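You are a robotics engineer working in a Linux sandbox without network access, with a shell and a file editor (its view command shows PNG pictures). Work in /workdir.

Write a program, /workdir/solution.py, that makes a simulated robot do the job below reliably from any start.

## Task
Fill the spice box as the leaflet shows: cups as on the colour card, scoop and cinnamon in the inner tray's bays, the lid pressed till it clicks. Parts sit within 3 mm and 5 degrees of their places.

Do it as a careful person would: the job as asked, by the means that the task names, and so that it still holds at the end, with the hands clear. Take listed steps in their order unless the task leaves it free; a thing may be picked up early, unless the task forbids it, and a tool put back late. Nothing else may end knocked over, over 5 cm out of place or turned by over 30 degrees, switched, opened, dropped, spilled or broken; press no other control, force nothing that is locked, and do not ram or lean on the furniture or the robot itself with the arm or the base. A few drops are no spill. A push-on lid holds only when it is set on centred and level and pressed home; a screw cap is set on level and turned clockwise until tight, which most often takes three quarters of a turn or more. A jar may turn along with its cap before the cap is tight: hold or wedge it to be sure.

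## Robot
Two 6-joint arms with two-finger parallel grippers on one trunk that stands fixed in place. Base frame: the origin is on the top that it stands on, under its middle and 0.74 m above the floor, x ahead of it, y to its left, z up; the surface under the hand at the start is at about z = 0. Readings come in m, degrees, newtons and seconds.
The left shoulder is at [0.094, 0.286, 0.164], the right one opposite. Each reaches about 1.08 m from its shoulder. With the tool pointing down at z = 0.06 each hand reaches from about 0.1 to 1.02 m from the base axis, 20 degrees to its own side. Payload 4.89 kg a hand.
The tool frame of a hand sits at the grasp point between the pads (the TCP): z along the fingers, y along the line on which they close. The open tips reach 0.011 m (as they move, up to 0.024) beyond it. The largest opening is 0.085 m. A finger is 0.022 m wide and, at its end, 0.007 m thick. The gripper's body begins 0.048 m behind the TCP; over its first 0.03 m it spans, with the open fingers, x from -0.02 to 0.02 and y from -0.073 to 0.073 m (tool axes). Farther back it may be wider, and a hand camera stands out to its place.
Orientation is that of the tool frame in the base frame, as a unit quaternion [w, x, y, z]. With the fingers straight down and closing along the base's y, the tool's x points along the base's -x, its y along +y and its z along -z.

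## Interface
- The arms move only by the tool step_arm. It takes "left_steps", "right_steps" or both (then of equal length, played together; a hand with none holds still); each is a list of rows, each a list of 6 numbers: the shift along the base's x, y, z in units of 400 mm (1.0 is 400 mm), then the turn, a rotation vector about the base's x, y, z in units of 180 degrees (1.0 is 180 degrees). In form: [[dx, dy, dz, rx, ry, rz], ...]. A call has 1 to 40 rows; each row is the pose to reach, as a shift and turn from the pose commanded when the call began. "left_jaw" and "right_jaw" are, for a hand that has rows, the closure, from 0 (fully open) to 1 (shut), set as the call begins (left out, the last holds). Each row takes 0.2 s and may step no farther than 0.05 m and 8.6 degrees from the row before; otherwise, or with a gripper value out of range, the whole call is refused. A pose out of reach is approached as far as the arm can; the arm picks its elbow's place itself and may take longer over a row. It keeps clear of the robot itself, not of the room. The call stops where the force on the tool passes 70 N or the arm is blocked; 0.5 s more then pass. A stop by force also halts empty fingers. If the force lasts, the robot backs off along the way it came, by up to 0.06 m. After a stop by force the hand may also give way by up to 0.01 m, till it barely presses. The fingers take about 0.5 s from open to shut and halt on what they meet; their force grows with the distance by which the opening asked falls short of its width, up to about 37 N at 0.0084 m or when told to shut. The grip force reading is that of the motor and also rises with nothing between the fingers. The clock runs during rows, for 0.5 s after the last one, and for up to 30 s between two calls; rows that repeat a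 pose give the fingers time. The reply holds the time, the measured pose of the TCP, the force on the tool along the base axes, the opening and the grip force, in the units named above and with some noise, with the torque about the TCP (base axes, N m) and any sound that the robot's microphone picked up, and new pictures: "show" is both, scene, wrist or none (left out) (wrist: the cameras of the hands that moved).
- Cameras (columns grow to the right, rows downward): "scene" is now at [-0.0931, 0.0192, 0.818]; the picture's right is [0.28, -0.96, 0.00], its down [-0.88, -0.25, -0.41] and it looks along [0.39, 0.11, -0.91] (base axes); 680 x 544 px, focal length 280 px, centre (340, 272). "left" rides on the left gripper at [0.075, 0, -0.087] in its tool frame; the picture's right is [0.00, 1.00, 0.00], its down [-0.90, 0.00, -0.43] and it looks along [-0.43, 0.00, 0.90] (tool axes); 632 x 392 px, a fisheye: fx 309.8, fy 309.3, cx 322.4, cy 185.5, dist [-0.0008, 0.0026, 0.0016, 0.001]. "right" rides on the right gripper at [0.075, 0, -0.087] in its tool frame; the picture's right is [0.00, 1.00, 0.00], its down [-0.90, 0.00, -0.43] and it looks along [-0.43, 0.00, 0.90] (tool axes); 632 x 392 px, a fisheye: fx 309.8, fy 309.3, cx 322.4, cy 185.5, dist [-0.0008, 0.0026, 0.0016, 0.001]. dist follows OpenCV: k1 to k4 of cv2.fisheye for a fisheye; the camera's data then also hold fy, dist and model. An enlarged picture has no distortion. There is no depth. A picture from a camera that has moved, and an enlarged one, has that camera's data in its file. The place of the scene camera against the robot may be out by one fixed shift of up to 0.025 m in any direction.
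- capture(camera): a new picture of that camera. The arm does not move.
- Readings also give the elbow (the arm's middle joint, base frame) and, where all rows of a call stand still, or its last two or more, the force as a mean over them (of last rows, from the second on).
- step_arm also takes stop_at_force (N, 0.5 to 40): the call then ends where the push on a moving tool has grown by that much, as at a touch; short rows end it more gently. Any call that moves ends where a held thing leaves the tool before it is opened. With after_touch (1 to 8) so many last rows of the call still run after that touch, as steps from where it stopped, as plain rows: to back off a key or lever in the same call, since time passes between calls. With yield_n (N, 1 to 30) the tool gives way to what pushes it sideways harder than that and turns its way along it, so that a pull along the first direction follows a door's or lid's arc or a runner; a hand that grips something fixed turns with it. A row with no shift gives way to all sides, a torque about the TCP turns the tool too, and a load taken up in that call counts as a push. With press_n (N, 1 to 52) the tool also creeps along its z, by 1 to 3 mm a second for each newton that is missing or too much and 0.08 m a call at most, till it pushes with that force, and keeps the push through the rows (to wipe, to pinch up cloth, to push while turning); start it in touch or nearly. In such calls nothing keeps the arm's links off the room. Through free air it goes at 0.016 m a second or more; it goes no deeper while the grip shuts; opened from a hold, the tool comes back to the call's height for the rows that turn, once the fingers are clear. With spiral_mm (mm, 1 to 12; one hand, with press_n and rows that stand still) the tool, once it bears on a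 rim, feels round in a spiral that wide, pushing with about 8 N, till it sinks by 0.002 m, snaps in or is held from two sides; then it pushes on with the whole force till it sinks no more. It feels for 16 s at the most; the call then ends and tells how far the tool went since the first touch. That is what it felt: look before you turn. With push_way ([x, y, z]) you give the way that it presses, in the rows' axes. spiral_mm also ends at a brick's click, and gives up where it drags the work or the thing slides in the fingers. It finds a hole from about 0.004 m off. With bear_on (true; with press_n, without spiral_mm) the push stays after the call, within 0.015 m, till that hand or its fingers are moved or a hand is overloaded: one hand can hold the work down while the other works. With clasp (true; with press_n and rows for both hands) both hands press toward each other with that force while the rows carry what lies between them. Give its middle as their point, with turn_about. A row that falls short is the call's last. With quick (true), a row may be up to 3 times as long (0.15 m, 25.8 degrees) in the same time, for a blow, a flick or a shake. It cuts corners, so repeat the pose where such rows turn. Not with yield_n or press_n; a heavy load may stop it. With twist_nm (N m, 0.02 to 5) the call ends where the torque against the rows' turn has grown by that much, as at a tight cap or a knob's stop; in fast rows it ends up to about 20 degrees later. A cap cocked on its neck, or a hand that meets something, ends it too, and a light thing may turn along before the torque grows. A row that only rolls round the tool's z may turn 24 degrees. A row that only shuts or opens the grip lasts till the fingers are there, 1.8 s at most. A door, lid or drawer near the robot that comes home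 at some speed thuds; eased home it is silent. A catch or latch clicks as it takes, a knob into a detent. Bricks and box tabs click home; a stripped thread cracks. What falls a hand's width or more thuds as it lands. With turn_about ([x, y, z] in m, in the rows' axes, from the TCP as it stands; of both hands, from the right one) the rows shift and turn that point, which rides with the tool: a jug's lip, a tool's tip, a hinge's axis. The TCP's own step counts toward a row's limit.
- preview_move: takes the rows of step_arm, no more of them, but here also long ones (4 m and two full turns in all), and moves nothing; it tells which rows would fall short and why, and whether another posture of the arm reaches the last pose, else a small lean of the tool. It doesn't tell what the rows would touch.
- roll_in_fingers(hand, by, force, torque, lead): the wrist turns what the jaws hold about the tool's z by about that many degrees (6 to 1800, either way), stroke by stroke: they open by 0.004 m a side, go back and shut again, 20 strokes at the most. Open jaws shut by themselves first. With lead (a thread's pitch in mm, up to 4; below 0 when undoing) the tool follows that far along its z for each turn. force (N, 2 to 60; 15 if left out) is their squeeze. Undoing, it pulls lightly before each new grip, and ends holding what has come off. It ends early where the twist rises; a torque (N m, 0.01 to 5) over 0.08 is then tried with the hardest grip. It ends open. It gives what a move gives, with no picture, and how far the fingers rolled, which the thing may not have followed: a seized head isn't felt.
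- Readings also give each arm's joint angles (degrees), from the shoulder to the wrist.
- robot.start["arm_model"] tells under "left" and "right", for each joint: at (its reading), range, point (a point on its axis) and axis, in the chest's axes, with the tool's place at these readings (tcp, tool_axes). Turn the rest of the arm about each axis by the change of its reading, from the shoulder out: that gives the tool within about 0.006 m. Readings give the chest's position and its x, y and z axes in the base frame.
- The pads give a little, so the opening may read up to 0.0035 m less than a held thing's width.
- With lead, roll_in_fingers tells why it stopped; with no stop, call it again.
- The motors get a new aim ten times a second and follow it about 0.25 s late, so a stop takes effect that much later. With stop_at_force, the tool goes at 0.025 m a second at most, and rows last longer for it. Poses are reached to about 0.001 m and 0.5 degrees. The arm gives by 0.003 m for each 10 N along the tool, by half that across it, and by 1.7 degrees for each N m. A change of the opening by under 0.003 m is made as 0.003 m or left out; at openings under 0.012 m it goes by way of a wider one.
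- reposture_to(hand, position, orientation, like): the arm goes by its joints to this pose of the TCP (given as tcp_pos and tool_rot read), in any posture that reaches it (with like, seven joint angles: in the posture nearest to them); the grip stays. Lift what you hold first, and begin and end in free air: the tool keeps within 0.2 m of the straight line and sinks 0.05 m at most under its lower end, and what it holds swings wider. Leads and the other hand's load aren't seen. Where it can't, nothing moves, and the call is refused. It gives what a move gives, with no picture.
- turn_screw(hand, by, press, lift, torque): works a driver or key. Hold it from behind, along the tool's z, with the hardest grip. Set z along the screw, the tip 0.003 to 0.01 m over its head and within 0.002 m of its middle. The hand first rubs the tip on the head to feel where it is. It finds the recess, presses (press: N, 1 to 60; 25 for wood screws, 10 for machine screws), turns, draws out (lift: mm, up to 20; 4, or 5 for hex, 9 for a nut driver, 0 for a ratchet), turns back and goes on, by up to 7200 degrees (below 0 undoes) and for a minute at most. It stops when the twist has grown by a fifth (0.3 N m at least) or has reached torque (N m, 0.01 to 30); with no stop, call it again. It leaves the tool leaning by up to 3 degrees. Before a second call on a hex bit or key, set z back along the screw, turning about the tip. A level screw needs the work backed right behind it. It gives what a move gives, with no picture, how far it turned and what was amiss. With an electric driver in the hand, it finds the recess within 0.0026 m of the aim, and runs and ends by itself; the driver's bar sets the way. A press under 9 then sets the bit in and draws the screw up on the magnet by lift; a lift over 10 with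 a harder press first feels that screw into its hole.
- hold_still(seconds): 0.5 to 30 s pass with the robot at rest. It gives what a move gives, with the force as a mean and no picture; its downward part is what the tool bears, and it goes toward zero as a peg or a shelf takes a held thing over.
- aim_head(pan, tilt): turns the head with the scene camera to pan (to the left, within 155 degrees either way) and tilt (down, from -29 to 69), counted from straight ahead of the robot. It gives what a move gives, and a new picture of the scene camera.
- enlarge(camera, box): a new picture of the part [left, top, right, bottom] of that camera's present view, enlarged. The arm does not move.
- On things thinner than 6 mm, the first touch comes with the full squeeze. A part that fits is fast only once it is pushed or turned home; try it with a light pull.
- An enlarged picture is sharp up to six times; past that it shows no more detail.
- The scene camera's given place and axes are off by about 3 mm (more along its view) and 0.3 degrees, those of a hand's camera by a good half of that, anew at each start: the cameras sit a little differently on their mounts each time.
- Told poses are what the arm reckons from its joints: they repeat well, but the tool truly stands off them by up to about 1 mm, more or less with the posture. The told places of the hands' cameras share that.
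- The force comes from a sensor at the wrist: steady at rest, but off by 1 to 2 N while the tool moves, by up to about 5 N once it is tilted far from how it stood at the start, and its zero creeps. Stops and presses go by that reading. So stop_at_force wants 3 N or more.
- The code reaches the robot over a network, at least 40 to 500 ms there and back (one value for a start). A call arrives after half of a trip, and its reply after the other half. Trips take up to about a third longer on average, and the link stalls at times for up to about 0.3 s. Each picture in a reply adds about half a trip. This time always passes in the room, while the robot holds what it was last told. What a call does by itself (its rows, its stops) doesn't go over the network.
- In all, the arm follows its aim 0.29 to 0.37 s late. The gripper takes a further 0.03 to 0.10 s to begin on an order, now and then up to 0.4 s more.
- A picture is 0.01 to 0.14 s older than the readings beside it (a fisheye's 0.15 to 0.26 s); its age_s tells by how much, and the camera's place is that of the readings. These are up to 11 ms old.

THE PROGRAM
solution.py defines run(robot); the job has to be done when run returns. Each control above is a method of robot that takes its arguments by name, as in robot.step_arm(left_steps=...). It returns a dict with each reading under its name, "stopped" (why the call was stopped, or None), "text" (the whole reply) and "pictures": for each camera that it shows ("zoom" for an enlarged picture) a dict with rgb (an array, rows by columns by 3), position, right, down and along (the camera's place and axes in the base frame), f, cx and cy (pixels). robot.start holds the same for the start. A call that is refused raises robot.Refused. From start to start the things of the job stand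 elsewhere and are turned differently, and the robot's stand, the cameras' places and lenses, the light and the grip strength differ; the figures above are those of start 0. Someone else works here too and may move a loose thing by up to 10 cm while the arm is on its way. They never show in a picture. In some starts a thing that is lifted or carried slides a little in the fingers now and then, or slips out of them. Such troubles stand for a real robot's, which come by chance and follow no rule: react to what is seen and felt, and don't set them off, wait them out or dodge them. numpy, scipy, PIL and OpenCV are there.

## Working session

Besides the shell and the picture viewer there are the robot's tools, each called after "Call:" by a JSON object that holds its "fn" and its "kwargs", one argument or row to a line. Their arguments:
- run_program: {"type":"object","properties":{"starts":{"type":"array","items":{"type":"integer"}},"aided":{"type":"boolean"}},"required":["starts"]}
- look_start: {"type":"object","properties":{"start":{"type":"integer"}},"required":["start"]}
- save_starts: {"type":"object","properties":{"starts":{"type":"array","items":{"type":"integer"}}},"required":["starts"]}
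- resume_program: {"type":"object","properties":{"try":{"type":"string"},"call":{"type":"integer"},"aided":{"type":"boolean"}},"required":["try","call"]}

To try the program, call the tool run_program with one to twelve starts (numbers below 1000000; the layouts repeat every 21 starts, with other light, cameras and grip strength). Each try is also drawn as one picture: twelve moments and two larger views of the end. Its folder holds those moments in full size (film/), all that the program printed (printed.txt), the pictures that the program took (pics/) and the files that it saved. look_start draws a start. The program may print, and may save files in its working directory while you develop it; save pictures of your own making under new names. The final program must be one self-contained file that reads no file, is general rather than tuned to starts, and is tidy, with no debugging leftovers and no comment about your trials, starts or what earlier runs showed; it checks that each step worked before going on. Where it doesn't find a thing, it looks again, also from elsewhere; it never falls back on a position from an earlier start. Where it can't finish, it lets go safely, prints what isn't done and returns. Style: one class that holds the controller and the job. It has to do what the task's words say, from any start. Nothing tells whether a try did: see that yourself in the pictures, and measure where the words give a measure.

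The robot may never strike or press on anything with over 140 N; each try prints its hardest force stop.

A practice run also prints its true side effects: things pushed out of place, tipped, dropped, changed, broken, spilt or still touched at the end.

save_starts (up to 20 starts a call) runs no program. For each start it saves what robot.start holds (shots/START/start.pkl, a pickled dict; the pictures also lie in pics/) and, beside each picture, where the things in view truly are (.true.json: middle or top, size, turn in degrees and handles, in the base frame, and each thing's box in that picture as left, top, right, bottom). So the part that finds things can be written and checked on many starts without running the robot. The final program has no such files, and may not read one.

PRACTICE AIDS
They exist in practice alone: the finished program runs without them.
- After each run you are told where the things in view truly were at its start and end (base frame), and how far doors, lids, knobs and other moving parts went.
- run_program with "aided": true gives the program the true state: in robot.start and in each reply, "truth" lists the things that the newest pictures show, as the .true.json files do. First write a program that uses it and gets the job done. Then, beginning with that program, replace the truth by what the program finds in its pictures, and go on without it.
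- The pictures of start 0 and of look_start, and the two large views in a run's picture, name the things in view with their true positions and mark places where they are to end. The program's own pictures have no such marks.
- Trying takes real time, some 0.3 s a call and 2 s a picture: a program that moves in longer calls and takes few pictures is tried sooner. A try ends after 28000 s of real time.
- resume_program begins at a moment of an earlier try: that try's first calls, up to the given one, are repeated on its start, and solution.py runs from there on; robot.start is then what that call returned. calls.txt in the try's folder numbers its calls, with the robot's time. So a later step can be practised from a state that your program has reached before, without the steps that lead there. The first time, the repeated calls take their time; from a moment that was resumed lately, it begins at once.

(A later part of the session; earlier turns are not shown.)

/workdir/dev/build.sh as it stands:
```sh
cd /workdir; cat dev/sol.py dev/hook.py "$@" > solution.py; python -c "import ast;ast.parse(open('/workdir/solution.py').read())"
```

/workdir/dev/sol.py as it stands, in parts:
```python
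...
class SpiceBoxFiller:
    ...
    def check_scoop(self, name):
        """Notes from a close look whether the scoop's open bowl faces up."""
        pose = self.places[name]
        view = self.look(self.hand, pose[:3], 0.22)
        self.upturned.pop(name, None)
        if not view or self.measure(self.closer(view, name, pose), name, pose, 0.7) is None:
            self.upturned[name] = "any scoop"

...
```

```bash
cd /workdir; sed -i 's/self.measure(self.closer(view, name, pose), name, pose, 0.7) is None/self.measure(self.closer(view, name, pose), name, pose, 0.62) is None/' dev/sol.py; cp dev/sol.py dev/sol_v7.py; sed -n 1,135p dev/sol.py
```

```text
"""Fills the spice box as its leaflet and colour card show, and presses the lid shut.

A pose is [x, y, z, yaw, pitch, roll] in metres and degrees, in the base frame.  A thing's pose is
that of the middle of its foot, with x along its length.  A hand's pose is that of its TCP; its
angles are zero with the fingers straight down and the camera toward the robot, and its pitch is
called lean.
"""
import cv2
import numpy as np
from scipy import ndimage
from scipy.spatial.transform import Rotation

# The job, in the leaflet's order.  Each cup's bearing in the ring is that on the colour card.
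CUPS = {"salt": None, "cardamom": -60, "chilli": -120, "turmeric": 180, "cumin": 120, "coriander": 60, "mustard": 0}
PARTS = [*CUPS, "tray", "cinnamon", "scoop", "lid"]
THINGS = ["box", *PARTS]
RING_RADIUS, BAY_OFFSET = 0.059, 0.0422
BOX_RADIUS, BOX_HEIGHT = 0.092, 0.074
SEAT = {"box": 0.0, "cup": 0.004, "tray": 0.042, "cinnamon": 0.045, "scoop": 0.045, "lid": 0.063}
TOLERANCE = {"cup": 0.0018, "tray": 0.0014, "cinnamon": 0.0015, "scoop": 0.0015, "lid": 0.0018}
TURN_TOLERANCE = 2.3
MOST_TRIES = 16
HOLDERS = {"cup": "box", "cinnamon": "tray", "scoop": "tray"}
SYMMETRY = {"tray": 180, "cinnamon": 180, "scoop": 360}
LONG = ("cinnamon", "scoop")
COVERS = ("tray", "lid")

# The room that things take up, as upright cylinders: (place along the thing, radius, height).
BULK = {
    "box": [(0, 0.093, BOX_HEIGHT)],
    "cup": [(0, 0.028, 0.038)],
    "tray": [(0, 0.087, 0.008), (0, 0.0105, 0.027)],
    "cinnamon": [(x, 0.014, 0.019) for x in (-0.026, 0, 0.026)],
    "scoop": [(x, 0.014, 0.014) for x in (-0.0235, 0, 0.0235)],
    "lid": [(0, 0.097, 0.016), (0, 0.014, 0.040)],
}

# Grips: the opening on the thing, the opening to come and go with, the opening asked for to hold,
# the fingertips' height over the thing's foot, the pads' bite, and for long things the hand's turn
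# and place on them.  A thing goes into the box by its first grip; the second serves to bring it out
# of a tight spot.  Cups stand too close in the box for anything but fingers spread inside them.
# These reach almost to the spice, so they let go a little higher, lest they drag it as they shut.
# The cinnamon narrows toward its top, so fingers at its sides feel deeper, for what it lies on.
SPREAD = dict(width=0.030, free=0.008, hold=0.030, tips=0.0247, bite=0, spare=0.0018)
GRIPS = {
    "cup": [SPREAD, dict(width=0.054, free=0.070, hold=0.047, tips=0.010, bite=0.012)],
    "tray": [dict(width=0.021, free=0.033, hold=0.011, tips=0.011, bite=0.008)],
    "cinnamon": [dict(width=0.072, free=0.084, hold=0.063, tips=0.0068, bite=0.004, turn=90),
                 dict(width=0.020, free=0.032, hold=0.011, tips=0.002, bite=0.003, turn=0, deeper=0.004)],
    "scoop": [dict(width=0.012, free=0.023, hold=0.0, tips=0.0064, bite=0.003, turn=0, along=0.005),
              dict(width=0.074, free=0.085, hold=0.065, tips=0.003, bite=0.003, turn=90)],
    "lid": [dict(width=0.028, free=0.042, hold=0.018, tips=0.021, bite=0.010)],
}
# To roll a long thing over: for each turn of the hand on it, the lean to take it and the lean to leave it.
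ROLLS = {90: (-27, 51), -90: (51, -27)}

# Colours against that of the table: log red/green, log green/blue, log green.
TINT = np.array([[1, 0, 0], [-1, 1, 1], [0, -1, 0]], np.float32)
TINT_SCATTER = np.float32([0.06, 0.10, 0.40])
COLOURS = {
    "salt": (-0.28, -0.22, 0.77), "cardamom": (-0.41, 0.34, 0.12), "chilli": (0.75, -0.10, -0.60),
    "turmeric": (0.06, 1.05, 0.36), "cumin": (0.0, 0.10, -0.29), "coriander": (-0.13, 0.12, 0.30),
    "mustard": (-0.20, -0.22, -0.68), "cinnamon": (0.20, 0.13, -0.12), "scoop": (-0.08, 0.10, 0.65),
    "table": (0, 0, 0),
}
CELL = 0.002

# The robot.  A finger's back is FINGER_THICKNESS from its pad at FINGER_RISE over its tip.
HANDS = ("left", "right")
OTHER = {"left": "right", "right": "left"}
DOWN = np.diag([-1.0, 1.0, -1.0])
UP = np.array([0, 0, 1.0, 0, 0, 0])
EYE, SIGHT = np.array([0.075, 0, -0.087]), np.array([-0.326, 0, 0.946])
OPEN = 0.085
FINGER_RISE = np.array([0, 0.006, 0.008, 0.016, 0.026, 0.033, 0.040, 0.055, 0.070])
FINGER_THICKNESS = np.array([0.007, 0.007, 0.012, 0.013, 0.014, 0.017, 0.024, 0.035, 0.045])
WRIST, WRIST_NEAREST, WRIST_FARTHEST = 0.242, 0.236, 0.86
WRIST_AHEAD, WRIST_ASIDE = 0.100, 0.134
SHOULDER_HEIGHT, UPPER_ARM, FOREARM, ARM_RADIUS = 0.164, 0.425, 0.392, 0.06
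CRUISE = 0.14
PARKED = {"left": np.array([-0.03, 0.91, 0.30, 70, 0, 0]), "right": np.array([0.40, -0.40, 0.30, 0, 0, 0])}
LOOKOUTS = [(0.20, -0.45), (0.42, -0.36), (0.40, -0.08), (0.15, -0.19),
            (0.13, 0.17), (0.40, 0.15), (0.22, 0.38), (0.42, 0.45), (0.20, 0.60)]

# What the arms keep clear of: the head's mast, the wall on the right, and the card and leaflet at the back.
MAST, SIDE_WALL, BACK = np.array([-0.13, 0]), -0.69, 0.55


class SpiceBoxFiller:
    def __init__(self, robot):
        self.robot = robot
        self.reply = robot.start
        self.base = {hand: np.array(robot.start["arm_model"][hand]["point"][0][:2]) for hand in HANDS}
        self.shapes = self.build_shapes()
        self.mount = {}
        self.places = {}
        self.hand = None
        self.load = None
        self.clicked = False
        self.upturned = {}
        self.latest = None
        self.tries = dict.fromkeys(PARTS, 0)
        self.placings = dict.fromkeys(PARTS, 0)
        self.balks = []

    # ------------------------------------------------------------------ the job

    def run(self):
        try:
            self.survey()
            for hand in ("right", "left"):
                self.calibrate(hand)
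            while not self.clicked:
                name = next((part for part in PARTS if not self.in_place(part)), None)
                self.tries[name or "lid"] += 1
                if self.tries[name or "lid"] > MOST_TRIES:
                    raise RuntimeError(f"the {name or 'lid'} will not go to its place")
                if name is None:
                    self.press_lid()
                elif name in self.upturned and (way := self.choose(self.rolls(name, self.places[name]))):
                    self.roll_over(name, *way)
                else:
                    self.transfer(name)
            print("The spice box is filled and its lid has clicked shut.")
        except (RuntimeError, self.robot.Refused) as trouble:
            undone = [part for part in PARTS if part == "lid" or not self.in_place(part)]
            print(f"Stopped: {trouble}. Not done: {', '.join(undone)}.")
        self.withdraw()

    def withdraw(self):
        if self.load:
            self.set_aside()
        if self.hand:
            self.park(self.hand)
```

Call:
{"fn": "look_start", "kwargs": {
  "start": 1
}}

```text
time: 0.0
left_tcp_pos: [0.2644, 0.2846, 0.2583]
left_tool_rot: [0.0, 0.0, 1.0, 0.0]
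left_force: [0.0, 0.0, 0.0]
left_wrist_torque: [0.0, 0.0, 0.0]
left_gripper_width: 0.0853
left_gripper_force: 0.0
left_joint angles: [0.3, -42.4, 0.0, 129.1, 86.7, 90.0, 0.3]
left_elbow: [-0.226, 0.415, 0.478]
right_tcp_pos: [0.3887, 0.0031, 0.3597]
right_tool_rot: [0.001, 0.0, 1.0, 0.001]
right_force: [0.0, 0.0, 0.0]
right_wrist_torque: [0.0, 0.0, 0.0]
right_gripper_width: 0.0853
right_gripper_force: 0.0
right_joint angles: [37.7, 3.6, 0.0, 84.5, 88.1, 90.0, 37.7]
right_elbow: [0.077, -0.3979, 0.5879]
chest position: [0.0001, 0.0001, 0.164]
chest axes: [[1.0, -0.0002, 0.0], [0.0002, 1.0, 0.0], [0.0, 0.0, 1.0]]
head pan, tilt: [19.6, 65.1]
pictures: runs/038_start1/pics/000_scene.png, runs/038_start1/pics/000_right.png, runs/038_start1/pics/000_left.png
```

View /workdir/runs/038_start1/pics/000_scene.png

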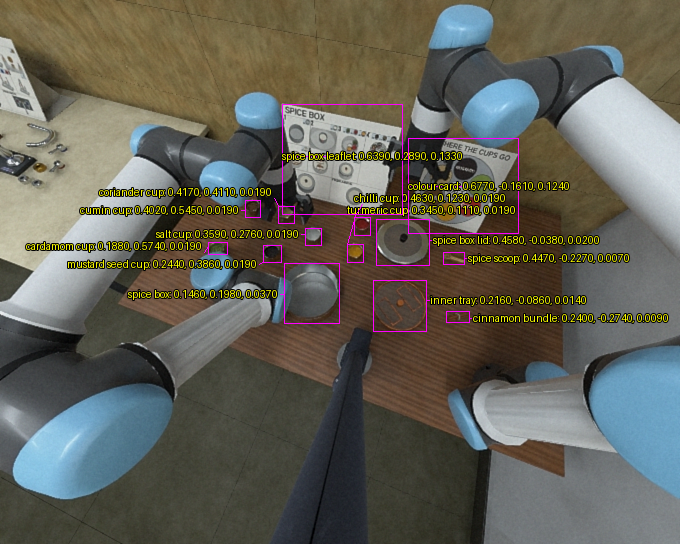

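View /workdir/runs/032_start1009/film.png

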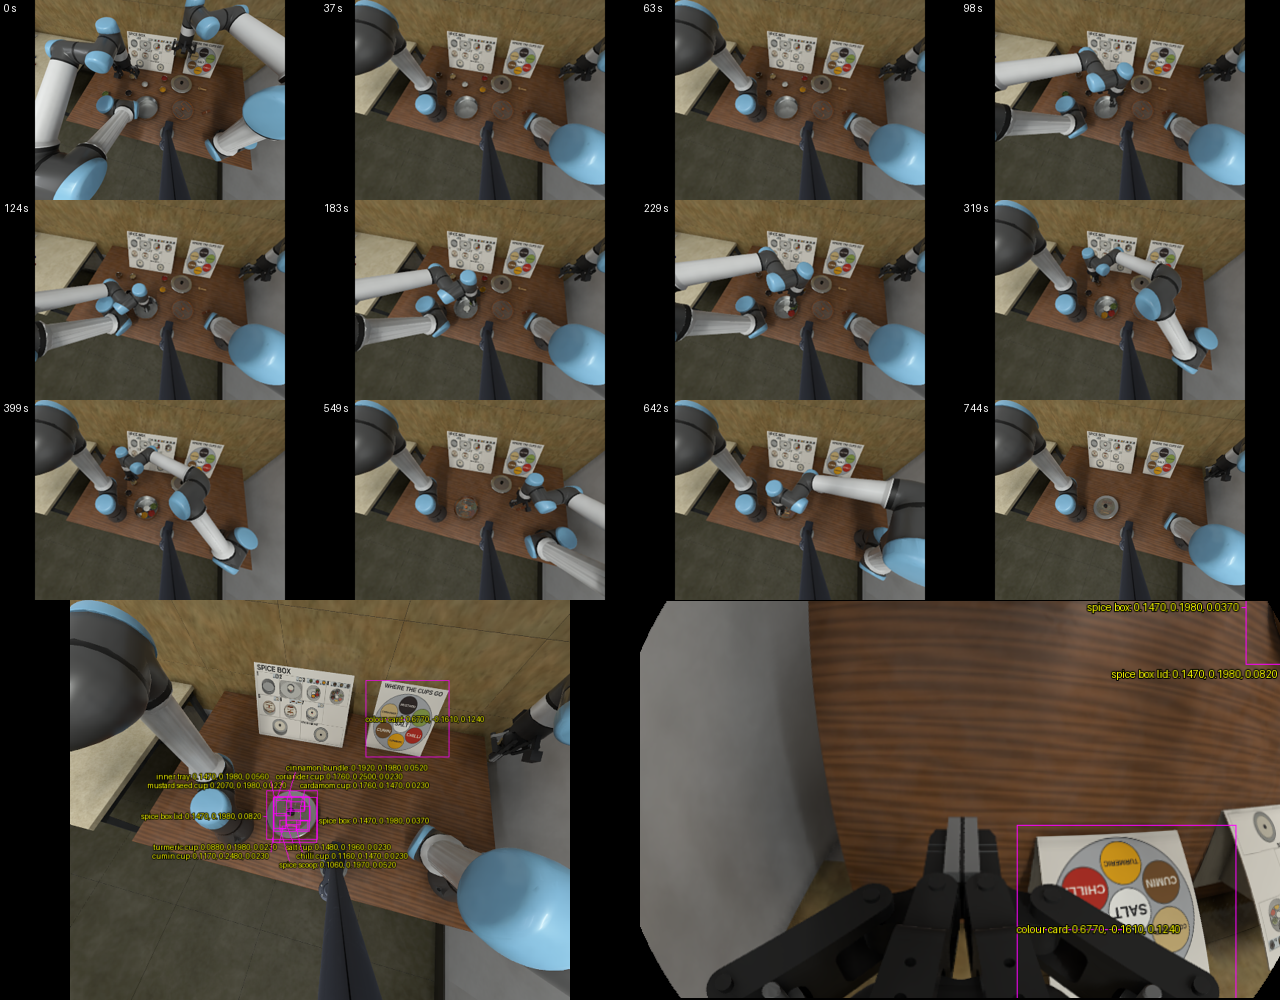

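```bash
cd /workdir; cat dev/inject2.py; sh dev/build.sh dev/inject2.py
```

```text
# ---- dev: lets the cinnamon and the scoop drop over the box, several times
_Dev=Dev
class Dev(_Dev):
    rng=None; res=()
    def carry(s,leave):
        n=s.load['name']
        if s.rng is None:
            s.rng=np.random.default_rng(int(abs(s.robot.start['left_tcp_pos'][0]*1e4+s.robot.start['right_tcp_pos'][1]*1e7))+1)
            s.todo=['cinnamon']*2+['scoop']*2; s.res=[]
        if n not in s.todo or sys._getframe(1).f_code.co_name!='place' or np.hypot(*(leave-s.places['box'])[:2])>.1 or s.in_box(n): return super().carry(leave)
        s.todo.remove(n); hand,start=s.hand,s.pose(s.hand); s.tries[n]=0
        height=BOX_HEIGHT+0.016+s.load['hand'][2]-s.load['thing'][2]
        s.move(hand,[start+[0,0,.012,0,0,0]],.006)
        P=s.route(hand,s.arch(hand,s.pose(hand),np.r_[leave[:2],height,leave[3:]],height),.008)
        over=[i for i,p in enumerate(P) if i>2 and np.hypot(*(p-s.places['box'])[:2])<.085]
        k=over[int(s.rng.random()*len(over))]
        if not s.travel(hand,P[k],height): return False
        s.set_opening(s.load['grip']['free']); s.set_opening(s.load['grip']['hold'])
        t=s.true[_N[n]]; d=np.hypot(*(np.array(t['centre'][:2])-s.tpose('box')[:2])); s.log('INJECT',n,_f(P[k]),t['centre'],t['yaw'],'tilt',t['tilt'],t['foot_top_z'],'from box %.3f'%d); s.res.append('%s r%d T%d z%d'%(n[:4],d*1e3,t['tilt'],t['centre'][2]*1e3)); return False
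    def score(s): return super().score()+' | '+'; '.join(s.res)
```

Call:
{"fn": "run_program", "kwargs": {
  "starts": [25,49,57,58,2016,2019,2025,2031],
  "aided": true
}}

```text
start 25: the program ran to its end; ended at 1060 s after 703 calls; force stops 0; side effects: none; picture: runs/039_start25/film.png
truly, at the start (base frame, m): spice box middle [0.298, 0.1, 0.037], turned -90.0 degrees; salt cup middle [0.294, 0.276, 0.019], turned 70.0 degrees; turmeric cup middle [0.257, 0.591, 0.019], turned -16.0 degrees; chilli cup middle [0.421, 0.422, 0.019], turned -140.0 degrees; cardamom cup middle [0.445, 0.283, 0.019], turned -105.0 degrees; mustard seed cup middle [0.31, 0.434, 0.019], turned -102.0 degrees; coriander cup middle [0.196, 0.332, 0.019], turned 116.0 degrees; cumin cup middle [0.143, 0.199, 0.019], turned 125.0 degrees; inner tray middle [0.206, -0.146, 0.014], turned 175.0 degrees; spice scoop middle [0.251, -0.312, 0.007], turned 100.0 degrees; cinnamon bundle middle [0.515, -0.26, 0.009], turned -24.0 degrees; spice box lid middle [0.447, -0.089, 0.02], turned -94.0 degrees; colour card middle [0.682, -0.085, 0.124], turned -90.0 degrees; spice box leaflet middle [0.644, 0.299, 0.133], turned -85.0 degrees
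truly, at the end (base frame, m): spice box middle [0.298, 0.1, 0.037], turned -90.0 degrees; salt cup middle [0.299, 0.1, 0.023], turned 71.0 degrees; turmeric cup middle [0.24, 0.099, 0.023], turned -17.0 degrees; chilli cup middle [0.269, 0.049, 0.023], turned -155.0 degrees; cardamom cup middle [0.328, 0.05, 0.023], turned -120.0 degrees; mustard seed cup middle [0.356, 0.101, 0.023], turned -104.0 degrees; coriander cup middle [0.328, 0.151, 0.023], turned 57.0 degrees; cumin cup middle [0.269, 0.151, 0.023], turned 124.0 degrees; inner tray middle [0.298, 0.101, 0.056], turned -91.0 degrees; spice scoop middle [0.256, 0.101, 0.052], turned -90.0 degrees; cinnamon bundle middle [0.341, 0.101, 0.054], turned -90.0 degrees; spice box lid middle [0.298, 0.1, 0.082], turned -101.0 degrees
The spice box is filled and its lid has clicked shut.
END 1.0 1.2 0.5 1.4 0.5 0.5 1.4 1.0/-1 1.3/0 1.0/0 0.0 | cinn r56 T6 z58; cinn r50 T2 z60; scoo r43 T4 z55 {'cori': 3, 'tray': 3, 'lid': 4}

start 49: the program ran to its end; ended at 1300 s after 992 calls; force stops 0; side effects: none; picture: runs/039_start49/film.png
truly, at the start (base frame, m): spice box middle [0.222, 0.11, 0.037], turned 174.0 degrees; salt cup middle [0.44, 0.535, 0.019], turned -162.0 degrees; turmeric cup middle [0.344, 0.559, 0.019], turned 97.0 degrees; chilli cup middle [0.454, 0.426, 0.019], turned -149.0 degrees; cardamom cup middle [0.261, 0.449, 0.019], turned 42.0 degrees; mustard seed cup middle [0.125, 0.263, 0.019], turned 8.0 degrees; coriander cup middle [0.343, 0.287, 0.019], turned -58.0 degrees; cumin cup middle [0.199, 0.348, 0.019], turned -81.0 degrees; inner tray middle [0.459, -0.257, 0.014], turned -101.0 degrees; spice scoop middle [0.191, -0.171, 0.007], turned -35.0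 degrees; cinnamon bundle middle [0.175, -0.064, 0.009], turned 122.0 degrees; spice box lid middle [0.453, -0.016, 0.02], turned -99.0 degrees; colour card middle [0.682, -0.035, 0.124], turned -90.0 degrees; spice box leaflet middle [0.662, 0.356, 0.133], turned -90.0 degrees
truly, at the end (base frame, m): spice box middle [0.222, 0.11, 0.037], turned 174.0 degrees; salt cup middle [0.223, 0.11, 0.023], turned -177.0 degrees; turmeric cup middle [0.163, 0.11, 0.023], turned 97.0 degrees; chilli cup middle [0.191, 0.059, 0.023], turned -151.0 degrees; cardamom cup middle [0.25, 0.059, 0.023], turned 41.0 degrees; mustard seed cup middle [0.282, 0.11, 0.023], turned 54.0 degrees; coriander cup middle [0.252, 0.16, 0.023], turned -58.0 degrees; cumin cup middle [0.193, 0.16, 0.023], turned -96.0 degrees; inner tray middle [0.224, 0.108, 0.056], turned -90.0 degrees; spice scoop middle [0.182, 0.11, 0.052], turned -90.0 degrees; cinnamon bundle middle [0.267, 0.109, 0.054], turned -90.0 degrees; spice box lid middle [0.222, 0.11, 0.082], turned -98.0 degrees
The spice box is filled and its lid has clicked shut.
END 1.0 1.5 1.5 0.0 1.2 1.2 1.0 2.8/0 3.0/0 2.2/0 0.0 | cinn r46 T72 z56; cinn r65 T25 z73; scoo r53 T87 z56; scoo r41 T0 z52 {'cinn': 3}

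start 57: the program ran to its end; ended at 622 s after 491 calls; force stops 0; side effects: none; picture: runs/039_start57/film.png
truly, at the start (base frame, m): spice box middle [0.237, 0.152, 0.037], turned -91.0 degrees; salt cup middle [0.195, 0.31, 0.019], turned -118.0 degrees; turmeric cup middle [0.312, 0.522, 0.019], turned -26.0 degrees; chilli cup middle [0.196, 0.402, 0.019], turned 127.0 degrees; cardamom cup middle [0.373, 0.614, 0.019], turned -74.0 degrees; mustard seed cup middle [0.289, 0.385, 0.019], turned -152.0 degrees; coriander cup middle [0.427, 0.312, 0.019], turned 119.0 degrees; cumin cup middle [0.173, 0.51, 0.019], turned -105.0 degrees; inner tray middle [0.192, -0.095, 0.014], turned 173.0 degrees; spice scoop middle [0.043, -0.258, 0.007], turned 179.0 degrees; cinnamon bundle middle [0.283, -0.28, 0.009], turned 150.0 degrees; spice box lid middle [0.423, 0.01, 0.02], turned -90.0 degrees; colour card middle [0.632, -0.035, 0.124], turned -90.0 degrees; spice box leaflet middle [0.6, 0.388, 0.133], turned -96.0 degrees
truly, at the end (base frame, m): spice box middle [0.237, 0.152, 0.037], turned -91.0 degrees; salt cup middle [0.238, 0.152, 0.023], turned -164.0 degrees; turmeric cup middle [0.179, 0.152, 0.023], turned -26.0 degrees; chilli cup middle [0.209, 0.101, 0.023], turned -142.0 degrees; cardamom cup middle [0.268, 0.101, 0.023], turned -74.0 degrees; mustard seed cup middle [0.296, 0.152, 0.023], turned -152.0 degrees; coriander cup middle [0.267, 0.203, 0.023], turned 120.0 degrees; cumin cup middle [0.207, 0.203, 0.023], turned -105.0 degrees; inner tray middle [0.238, 0.152, 0.056], turned -90.0 degrees; spice scoop middle [0.043, -0.258, 0.007], turned 179.0 degrees; cinnamon bundle middle [0.307, 0.16,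 0.059], turned 92.0 degrees; spice box lid middle [0.423, 0.01, 0.02], turned -90.0 degrees
Stopped: no hand can get at the cinnamon. Not done: cinnamon, scoop, lid.
END 1.0 1.5 1.5 1.0 0.5 0.5 0.0 1.0/0 28.9/2T10 437.2/-91 234.0 | cinn r44 T5 z57; cinn r70 T10 z59 {}

start 58: the program ran to its end; ended at 1775 s after 1125 calls; force stops 0; side effects: none; picture: runs/039_start58/film.png
truly, at the start (base frame, m): spice box middle [0.28, 0.027, 0.037], turned -101.0 degrees; salt cup middle [0.35, 0.196, 0.019], turned 26.0 degrees; turmeric cup middle [0.356, 0.385, 0.019], turned -62.0 degrees; chilli cup middle [0.347, 0.277, 0.019], turned 90.0 degrees; cardamom cup middle [0.236, 0.43, 0.019], turned -27.0 degrees; mustard seed cup middle [0.409, 0.507, 0.019], turned -16.0 degrees; coriander cup middle [0.193, 0.336, 0.019], turned 24.0 degrees; cumin cup middle [0.462, 0.115, 0.019], turned 52.0 degrees; inner tray middle [0.242, -0.212, 0.014], turned -20.0 degrees; spice scoop middle [0.22, -0.411, 0.007], turned 23.0 degrees; cinnamon bundle middle [0.196, -0.501, 0.009], turned -94.0 degrees; spice box lid middle [0.473, -0.14, 0.02], turned -90.0 degrees; colour card middle [0.682, -0.185, 0.124], turned -90.0 degrees; spice box leaflet middle [0.646, 0.207, 0.133], turned -96.0 degrees
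truly, at the end (base frame, m): spice box middle [0.277, 0.028, 0.037], turned -101.0 degrees; salt cup middle [0.276, 0.027, 0.023], turned 25.0 degrees; turmeric cup middle [0.22, 0.028, 0.023], turned -62.0 degrees; chilli cup middle [0.247, -0.024, 0.023], turned 75.0 degrees; cardamom cup middle [0.305, -0.024, 0.023], turned -57.0 degrees; mustard seed cup middle [0.334, 0.027, 0.023], turned -17.0 degrees; coriander cup middle [0.306, 0.078, 0.023], turned -5.0 degrees; cumin cup middle [0.248, 0.078, 0.023], turned 51.0 degrees; inner tray middle [0.279, 0.028, 0.056], turned -90.0 degrees; spice scoop middle [0.236, 0.028, 0.052], turned -90.0 degrees; cinnamon bundle middle [0.321, 0.028, 0.054], turned -90.0 degrees; spice box lid middle [0.277, 0.028, 0.082], turned -90.0 degrees; colour card middle [0.682, -0.185, 0.124], turned -90.0 degrees
The spice box is filled and its lid has clicked shut.
END 1.4 1.8 1.0 2.0 1.2 1.2 2.2 2.0/0 1.8/0 1.2/0 0.0 | cinn r45 T5 z58; cinn r57 T7 z59; scoo r50 T7 z56; scoo r58 T0 z57 {'card': 3, 'tray': 8, 'cinn': 3}

start 2016: the program ran to its end; ended at 1066 s after 753 calls; force stops 0; side effects: none; picture: runs/039_start2016/film.png
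truly, at the start (base frame, m): spice box middle [0.273, 0.119, 0.037], turned -95.0 degrees; salt cup middle [0.455, 0.379, 0.019], turned 13.0 degrees; turmeric cup middle [0.44, 0.511, 0.019], turned 155.0 degrees; chilli cup middle [0.466, 0.179, 0.019], turned -10.0 degrees; cardamom cup middle [0.294, 0.419, 0.019], turned -36.0 degrees; mustard seed cup middle [0.466, 0.278, 0.019], turned 59.0 degrees; coriander cup middle [0.251, 0.31, 0.019], turned -68.0 degrees; cumin cup middle [0.111, 0.28, 0.019], turned 176.0 degrees; inner tray middle [0.175, -0.142, 0.014], turned 11.0 degrees; spice scoop middle [0.479, -0.249, 0.007], turned 157.0 degrees; cinnamon bundle middle [0.424, -0.153, 0.009], turned -165.0 degrees; spice box lid middle [0.473, 0.01, 0.02], turned -90.0 degrees; colour card middle [0.682, -0.035, 0.124], turned -90.0 degrees; spice box leaflet middle [0.662, 0.347, 0.133], turned -89.0 degrees
truly, at the end (base frame, m): spice box middle [0.274, 0.119, 0.037], turned -95.0 degrees; salt cup middle [0.275, 0.118, 0.023], turned -4.0 degrees; turmeric cup middle [0.215, 0.119, 0.023], turned 155.0 degrees; chilli cup middle [0.245, 0.067, 0.023], turned -11.0 degrees; cardamom cup middle [0.307, 0.066, 0.023], turned -34.0 degrees; mustard seed cup middle [0.335, 0.119, 0.023], turned 74.0 degrees; coriander cup middle [0.303, 0.169, 0.023], turned -115.0 degrees; cumin cup middle [0.245, 0.17, 0.023], turned 86.0 degrees; inner tray middle [0.276, 0.119, 0.056], turned 90.0 degrees; spice scoop middle [0.233, 0.119, 0.052], turned -90.0 degrees; cinnamon bundle middle [0.318, 0.119, 0.054], turned -90.0 degrees; spice box lid middle [0.274, 0.119, 0.082], turned -90.0 degrees
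The spice box is filled and its lid has clicked shut.
END 1.4 4.0 1.0 0.0 0.5 1.2 2.0 2.0/0 1.8/0 1.2/0 0.0 | cinn r51 T6 z58; cinn r63 T23 z73; scoo r48 T6 z55; scoo r61 T28 z65 {}

start 2019: the program ran to its end; ended at 978 s after 769 calls; force stops 0; side effects: none; picture: runs/039_start2019/film.png
truly, at the start (base frame, m): spice box middle [0.286, 0.109, 0.037], turned -88.0 degrees; salt cup middle [0.372, 0.453, 0.019], turned 177.0 degrees; turmeric cup middle [0.218, 0.413, 0.019], turned 118.0 degrees; chilli cup middle [0.478, 0.461, 0.019], turned 154.0 degrees; cardamom cup middle [0.475, 0.188, 0.019], turned 65.0 degrees; mustard seed cup middle [0.442, 0.327, 0.019], turned -73.0 degrees; coriander cup middle [0.242, 0.309, 0.019], turned 54.0 degrees; cumin cup middle [0.126, 0.27, 0.019], turned -46.0 degrees; inner tray middle [0.167, -0.106, 0.014], turned -85.0 degrees; spice scoop middle [0.093, -0.267, 0.007], turned 4.0 degrees; cinnamon bundle middle [0.374, -0.291, 0.009], turned -83.0 degrees; spice box lid middle [0.455, -0.119, 0.02], turned -91.0 degrees; spice box leaflet middle [0.649, 0.342, 0.133], turned -92.0 degrees; colour card middle [0.682, -0.085, 0.124], turned -90.0 degrees
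truly, at the end (base frame, m): spice box middle [0.286, 0.109, 0.037], turned -88.0 degrees; salt cup middle [0.287, 0.108, 0.023], turned 176.0 degrees; turmeric cup middle [0.228, 0.109, 0.023], turned 118.0 degrees; chilli cup middle [0.257, 0.058, 0.023], turned -162.0 degrees; cardamom cup middle [0.318, 0.057, 0.023], turned 34.0 degrees; mustard seed cup middle [0.345, 0.109, 0.023], turned -72.0 degrees; coriander cup middle [0.315, 0.159, 0.023], turned -22.0 degrees; cumin cup middle [0.258, 0.159, 0.023], turned -31.0 degrees; inner tray middle [0.288, 0.109, 0.056], turned -90.0 degrees; spice scoop middle [0.22, 0.095, 0.058], turned -76.0 degrees; cinnamon bundle middle [0.33, 0.108, 0.054], turned -90.0 degrees; spice box lid middle [0.455, -0.119, 0.02], turned -91.0 degrees
Stopped: no hand can get at the scoop. Not done: scoop, lid.
END 1.4 2.7 0.5 1.0 1.9 1.2 0.0 2.0/0 2.1/0 27.6/14T9 283.8 | cinn r59 T3 z59; cinn r61 T27 z70; scoo r50 T5 z55; scoo r62 T52 z59 {'cinn': 3}

start 2025: the program ran to its end; ended at 824 s after 670 calls; force stops 0; side effects: none; picture: runs/039_start2025/film.png
truly, at the start (base frame, m): spice box middle [0.226, 0.012, 0.037], turned -102.0 degrees; salt cup middle [0.407, 0.093, 0.019], turned 133.0 degrees; turmeric cup middle [0.173, 0.363, 0.019], turned 62.0 degrees; chilli cup middle [0.097, 0.238, 0.019], turned -8.0 degrees; cardamom cup middle [0.312, 0.187, 0.019], turned 176.0 degrees; mustard seed cup middle [0.28, 0.446, 0.019], turned 65.0 degrees; coriander cup middle [0.382, 0.497, 0.019], turned -134.0 degrees; cumin cup middle [0.223, 0.217, 0.019], turned -69.0 degrees; inner tray middle [0.072, -0.239, 0.014], turned -149.0 degrees; spice scoop middle [0.278, -0.46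, 0.007], turned 96.0 degrees; cinnamon bundle middle [0.399, -0.391, 0.009], turned 29.0 degrees; spice box lid middle [0.423, -0.14, 0.02], turned -90.0 degrees; colour card middle [0.632, -0.185, 0.124], turned -90.0 degrees; spice box leaflet middle [0.606, 0.244, 0.133], turned -89.0 degrees
truly, at the end (base frame, m): spice box middle [0.226, 0.013, 0.037], turned -102.0 degrees; salt cup middle [0.225, 0.012, 0.023], turned 136.0 degrees; turmeric cup middle [0.167, 0.012, 0.023], turned 2.0 degrees; chilli cup middle [0.197, -0.039, 0.023], turned -37.0 degrees; cardamom cup middle [0.255, -0.038, 0.023], turned 176.0 degrees; mustard seed cup middle [0.285, 0.014, 0.023], turned 65.0 degrees; coriander cup middle [0.256, 0.064, 0.023], turned -134.0 degrees; cumin cup middle [0.197, 0.063, 0.023], turned -69.0 degrees; inner tray middle [0.225, 0.012, 0.056], turned -90.0 degrees; spice scoop middle [0.183, 0.013, 0.052], turned -90.0 degrees; cinnamon bundle middle [0.267, 0.013, 0.054], turned 89.0 degrees; spice box lid middle [0.226, 0.013, 0.082], turned -90.0 degrees; colour card middle [0.632, -0.185, 0.124], turned -90.0 degrees
The spice box is filled and its lid has clicked shut.
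END 1.4 0.5 1.0 1.0 1.2 0.5 1.0 1.4/0 1.2/-1 0.8/0 0.0 | cinn r41 T0 z54; scoo r59 T28 z66; scoo r54 T11 z57 {'chil': 3, 'scoo': 3}

start 2031: the program ran to its end; ended at 1094 s after 816 calls; force stops 0; side effects: none; picture: runs/039_start2031/film.png
truly, at the start (base frame, m): spice box middle [0.237, 0.152, 0.037], turned -91.0 degrees; salt cup middle [0.195, 0.31, 0.019], turned -118.0 degrees; turmeric cup middle [0.312, 0.522, 0.019], turned -26.0 degrees; chilli cup middle [0.196, 0.402, 0.019], turned 127.0 degrees; cardamom cup middle [0.373, 0.614, 0.019], turned -74.0 degrees; mustard seed cup middle [0.289, 0.385, 0.019], turned -152.0 degrees; coriander cup middle [0.427, 0.312, 0.019], turned 119.0 degrees; cumin cup middle [0.173, 0.51, 0.019], turned -105.0 degrees; inner tray middle [0.192, -0.095, 0.014], turned 173.0 degrees; spice scoop middle [0.043, -0.258, 0.007], turned 179.0 degrees; cinnamon bundle middle [0.283, -0.28, 0.009], turned 150.0 degrees; spice box lid middle [0.423, 0.01, 0.02], turned -90.0 degrees; colour card middle [0.632, -0.035, 0.124], turned -90.0 degrees
truly, at the end (base frame, m): spice box middle [0.238, 0.152, 0.037], turned -91.0 degrees; salt cup middle [0.238, 0.151, 0.023], turned -164.0 degrees; turmeric cup middle [0.179, 0.151, 0.023], turned -26.0 degrees; chilli cup middle [0.207, 0.099, 0.023], turned 56.0 degrees; cardamom cup middle [0.266, 0.098, 0.023], turned -76.0 degrees; mustard seed cup middle [0.297, 0.152, 0.023], turned -153.0 degrees; coriander cup middle [0.267, 0.203, 0.023], turned 121.0 degrees; cumin cup middle [0.206, 0.201, 0.023], turned -105.0 degrees; inner tray middle [0.238, 0.152, 0.056], turned -90.0 degrees; spice scoop middle [0.196, 0.151,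 0.052], turned -90.0 degrees; cinnamon bundle middle [0.281, 0.151, 0.054], turned 90.0 degrees; spice box lid middle [0.238, 0.152, 0.082], turned -90.0 degrees
The spice box is filled and its lid has clicked shut.
END 1.0 3.3 2.4 1.0 3.3 0.5 0.0 0.0/0 1.3/0 1.0/0 0.0 | cinn r41 T0 z54; scoo r60 T72 z67; scoo r45 T5 z55 {'chil': 3}
```

```bash
cd /workdir; ls; ls runs | tail -30
```

```text
dev
pics
runs
shots
solution.py
start0
035_start1010
035_start1013
035_start1016
035_start1020
035_start1023
035_start1024
035_start1027
036_start1009
036_start1012
036_start1015
036_start1018
036_start1021
036_start1026
037_start1009
037_start1010
037_start1015
037_start1016
037_start1018
037_start1021
037_start1023
037_start1026
038_start1
039_start2016
039_start2019
039_start2025
039_start2031
039_start25
039_start49
039_start57
039_start58
```

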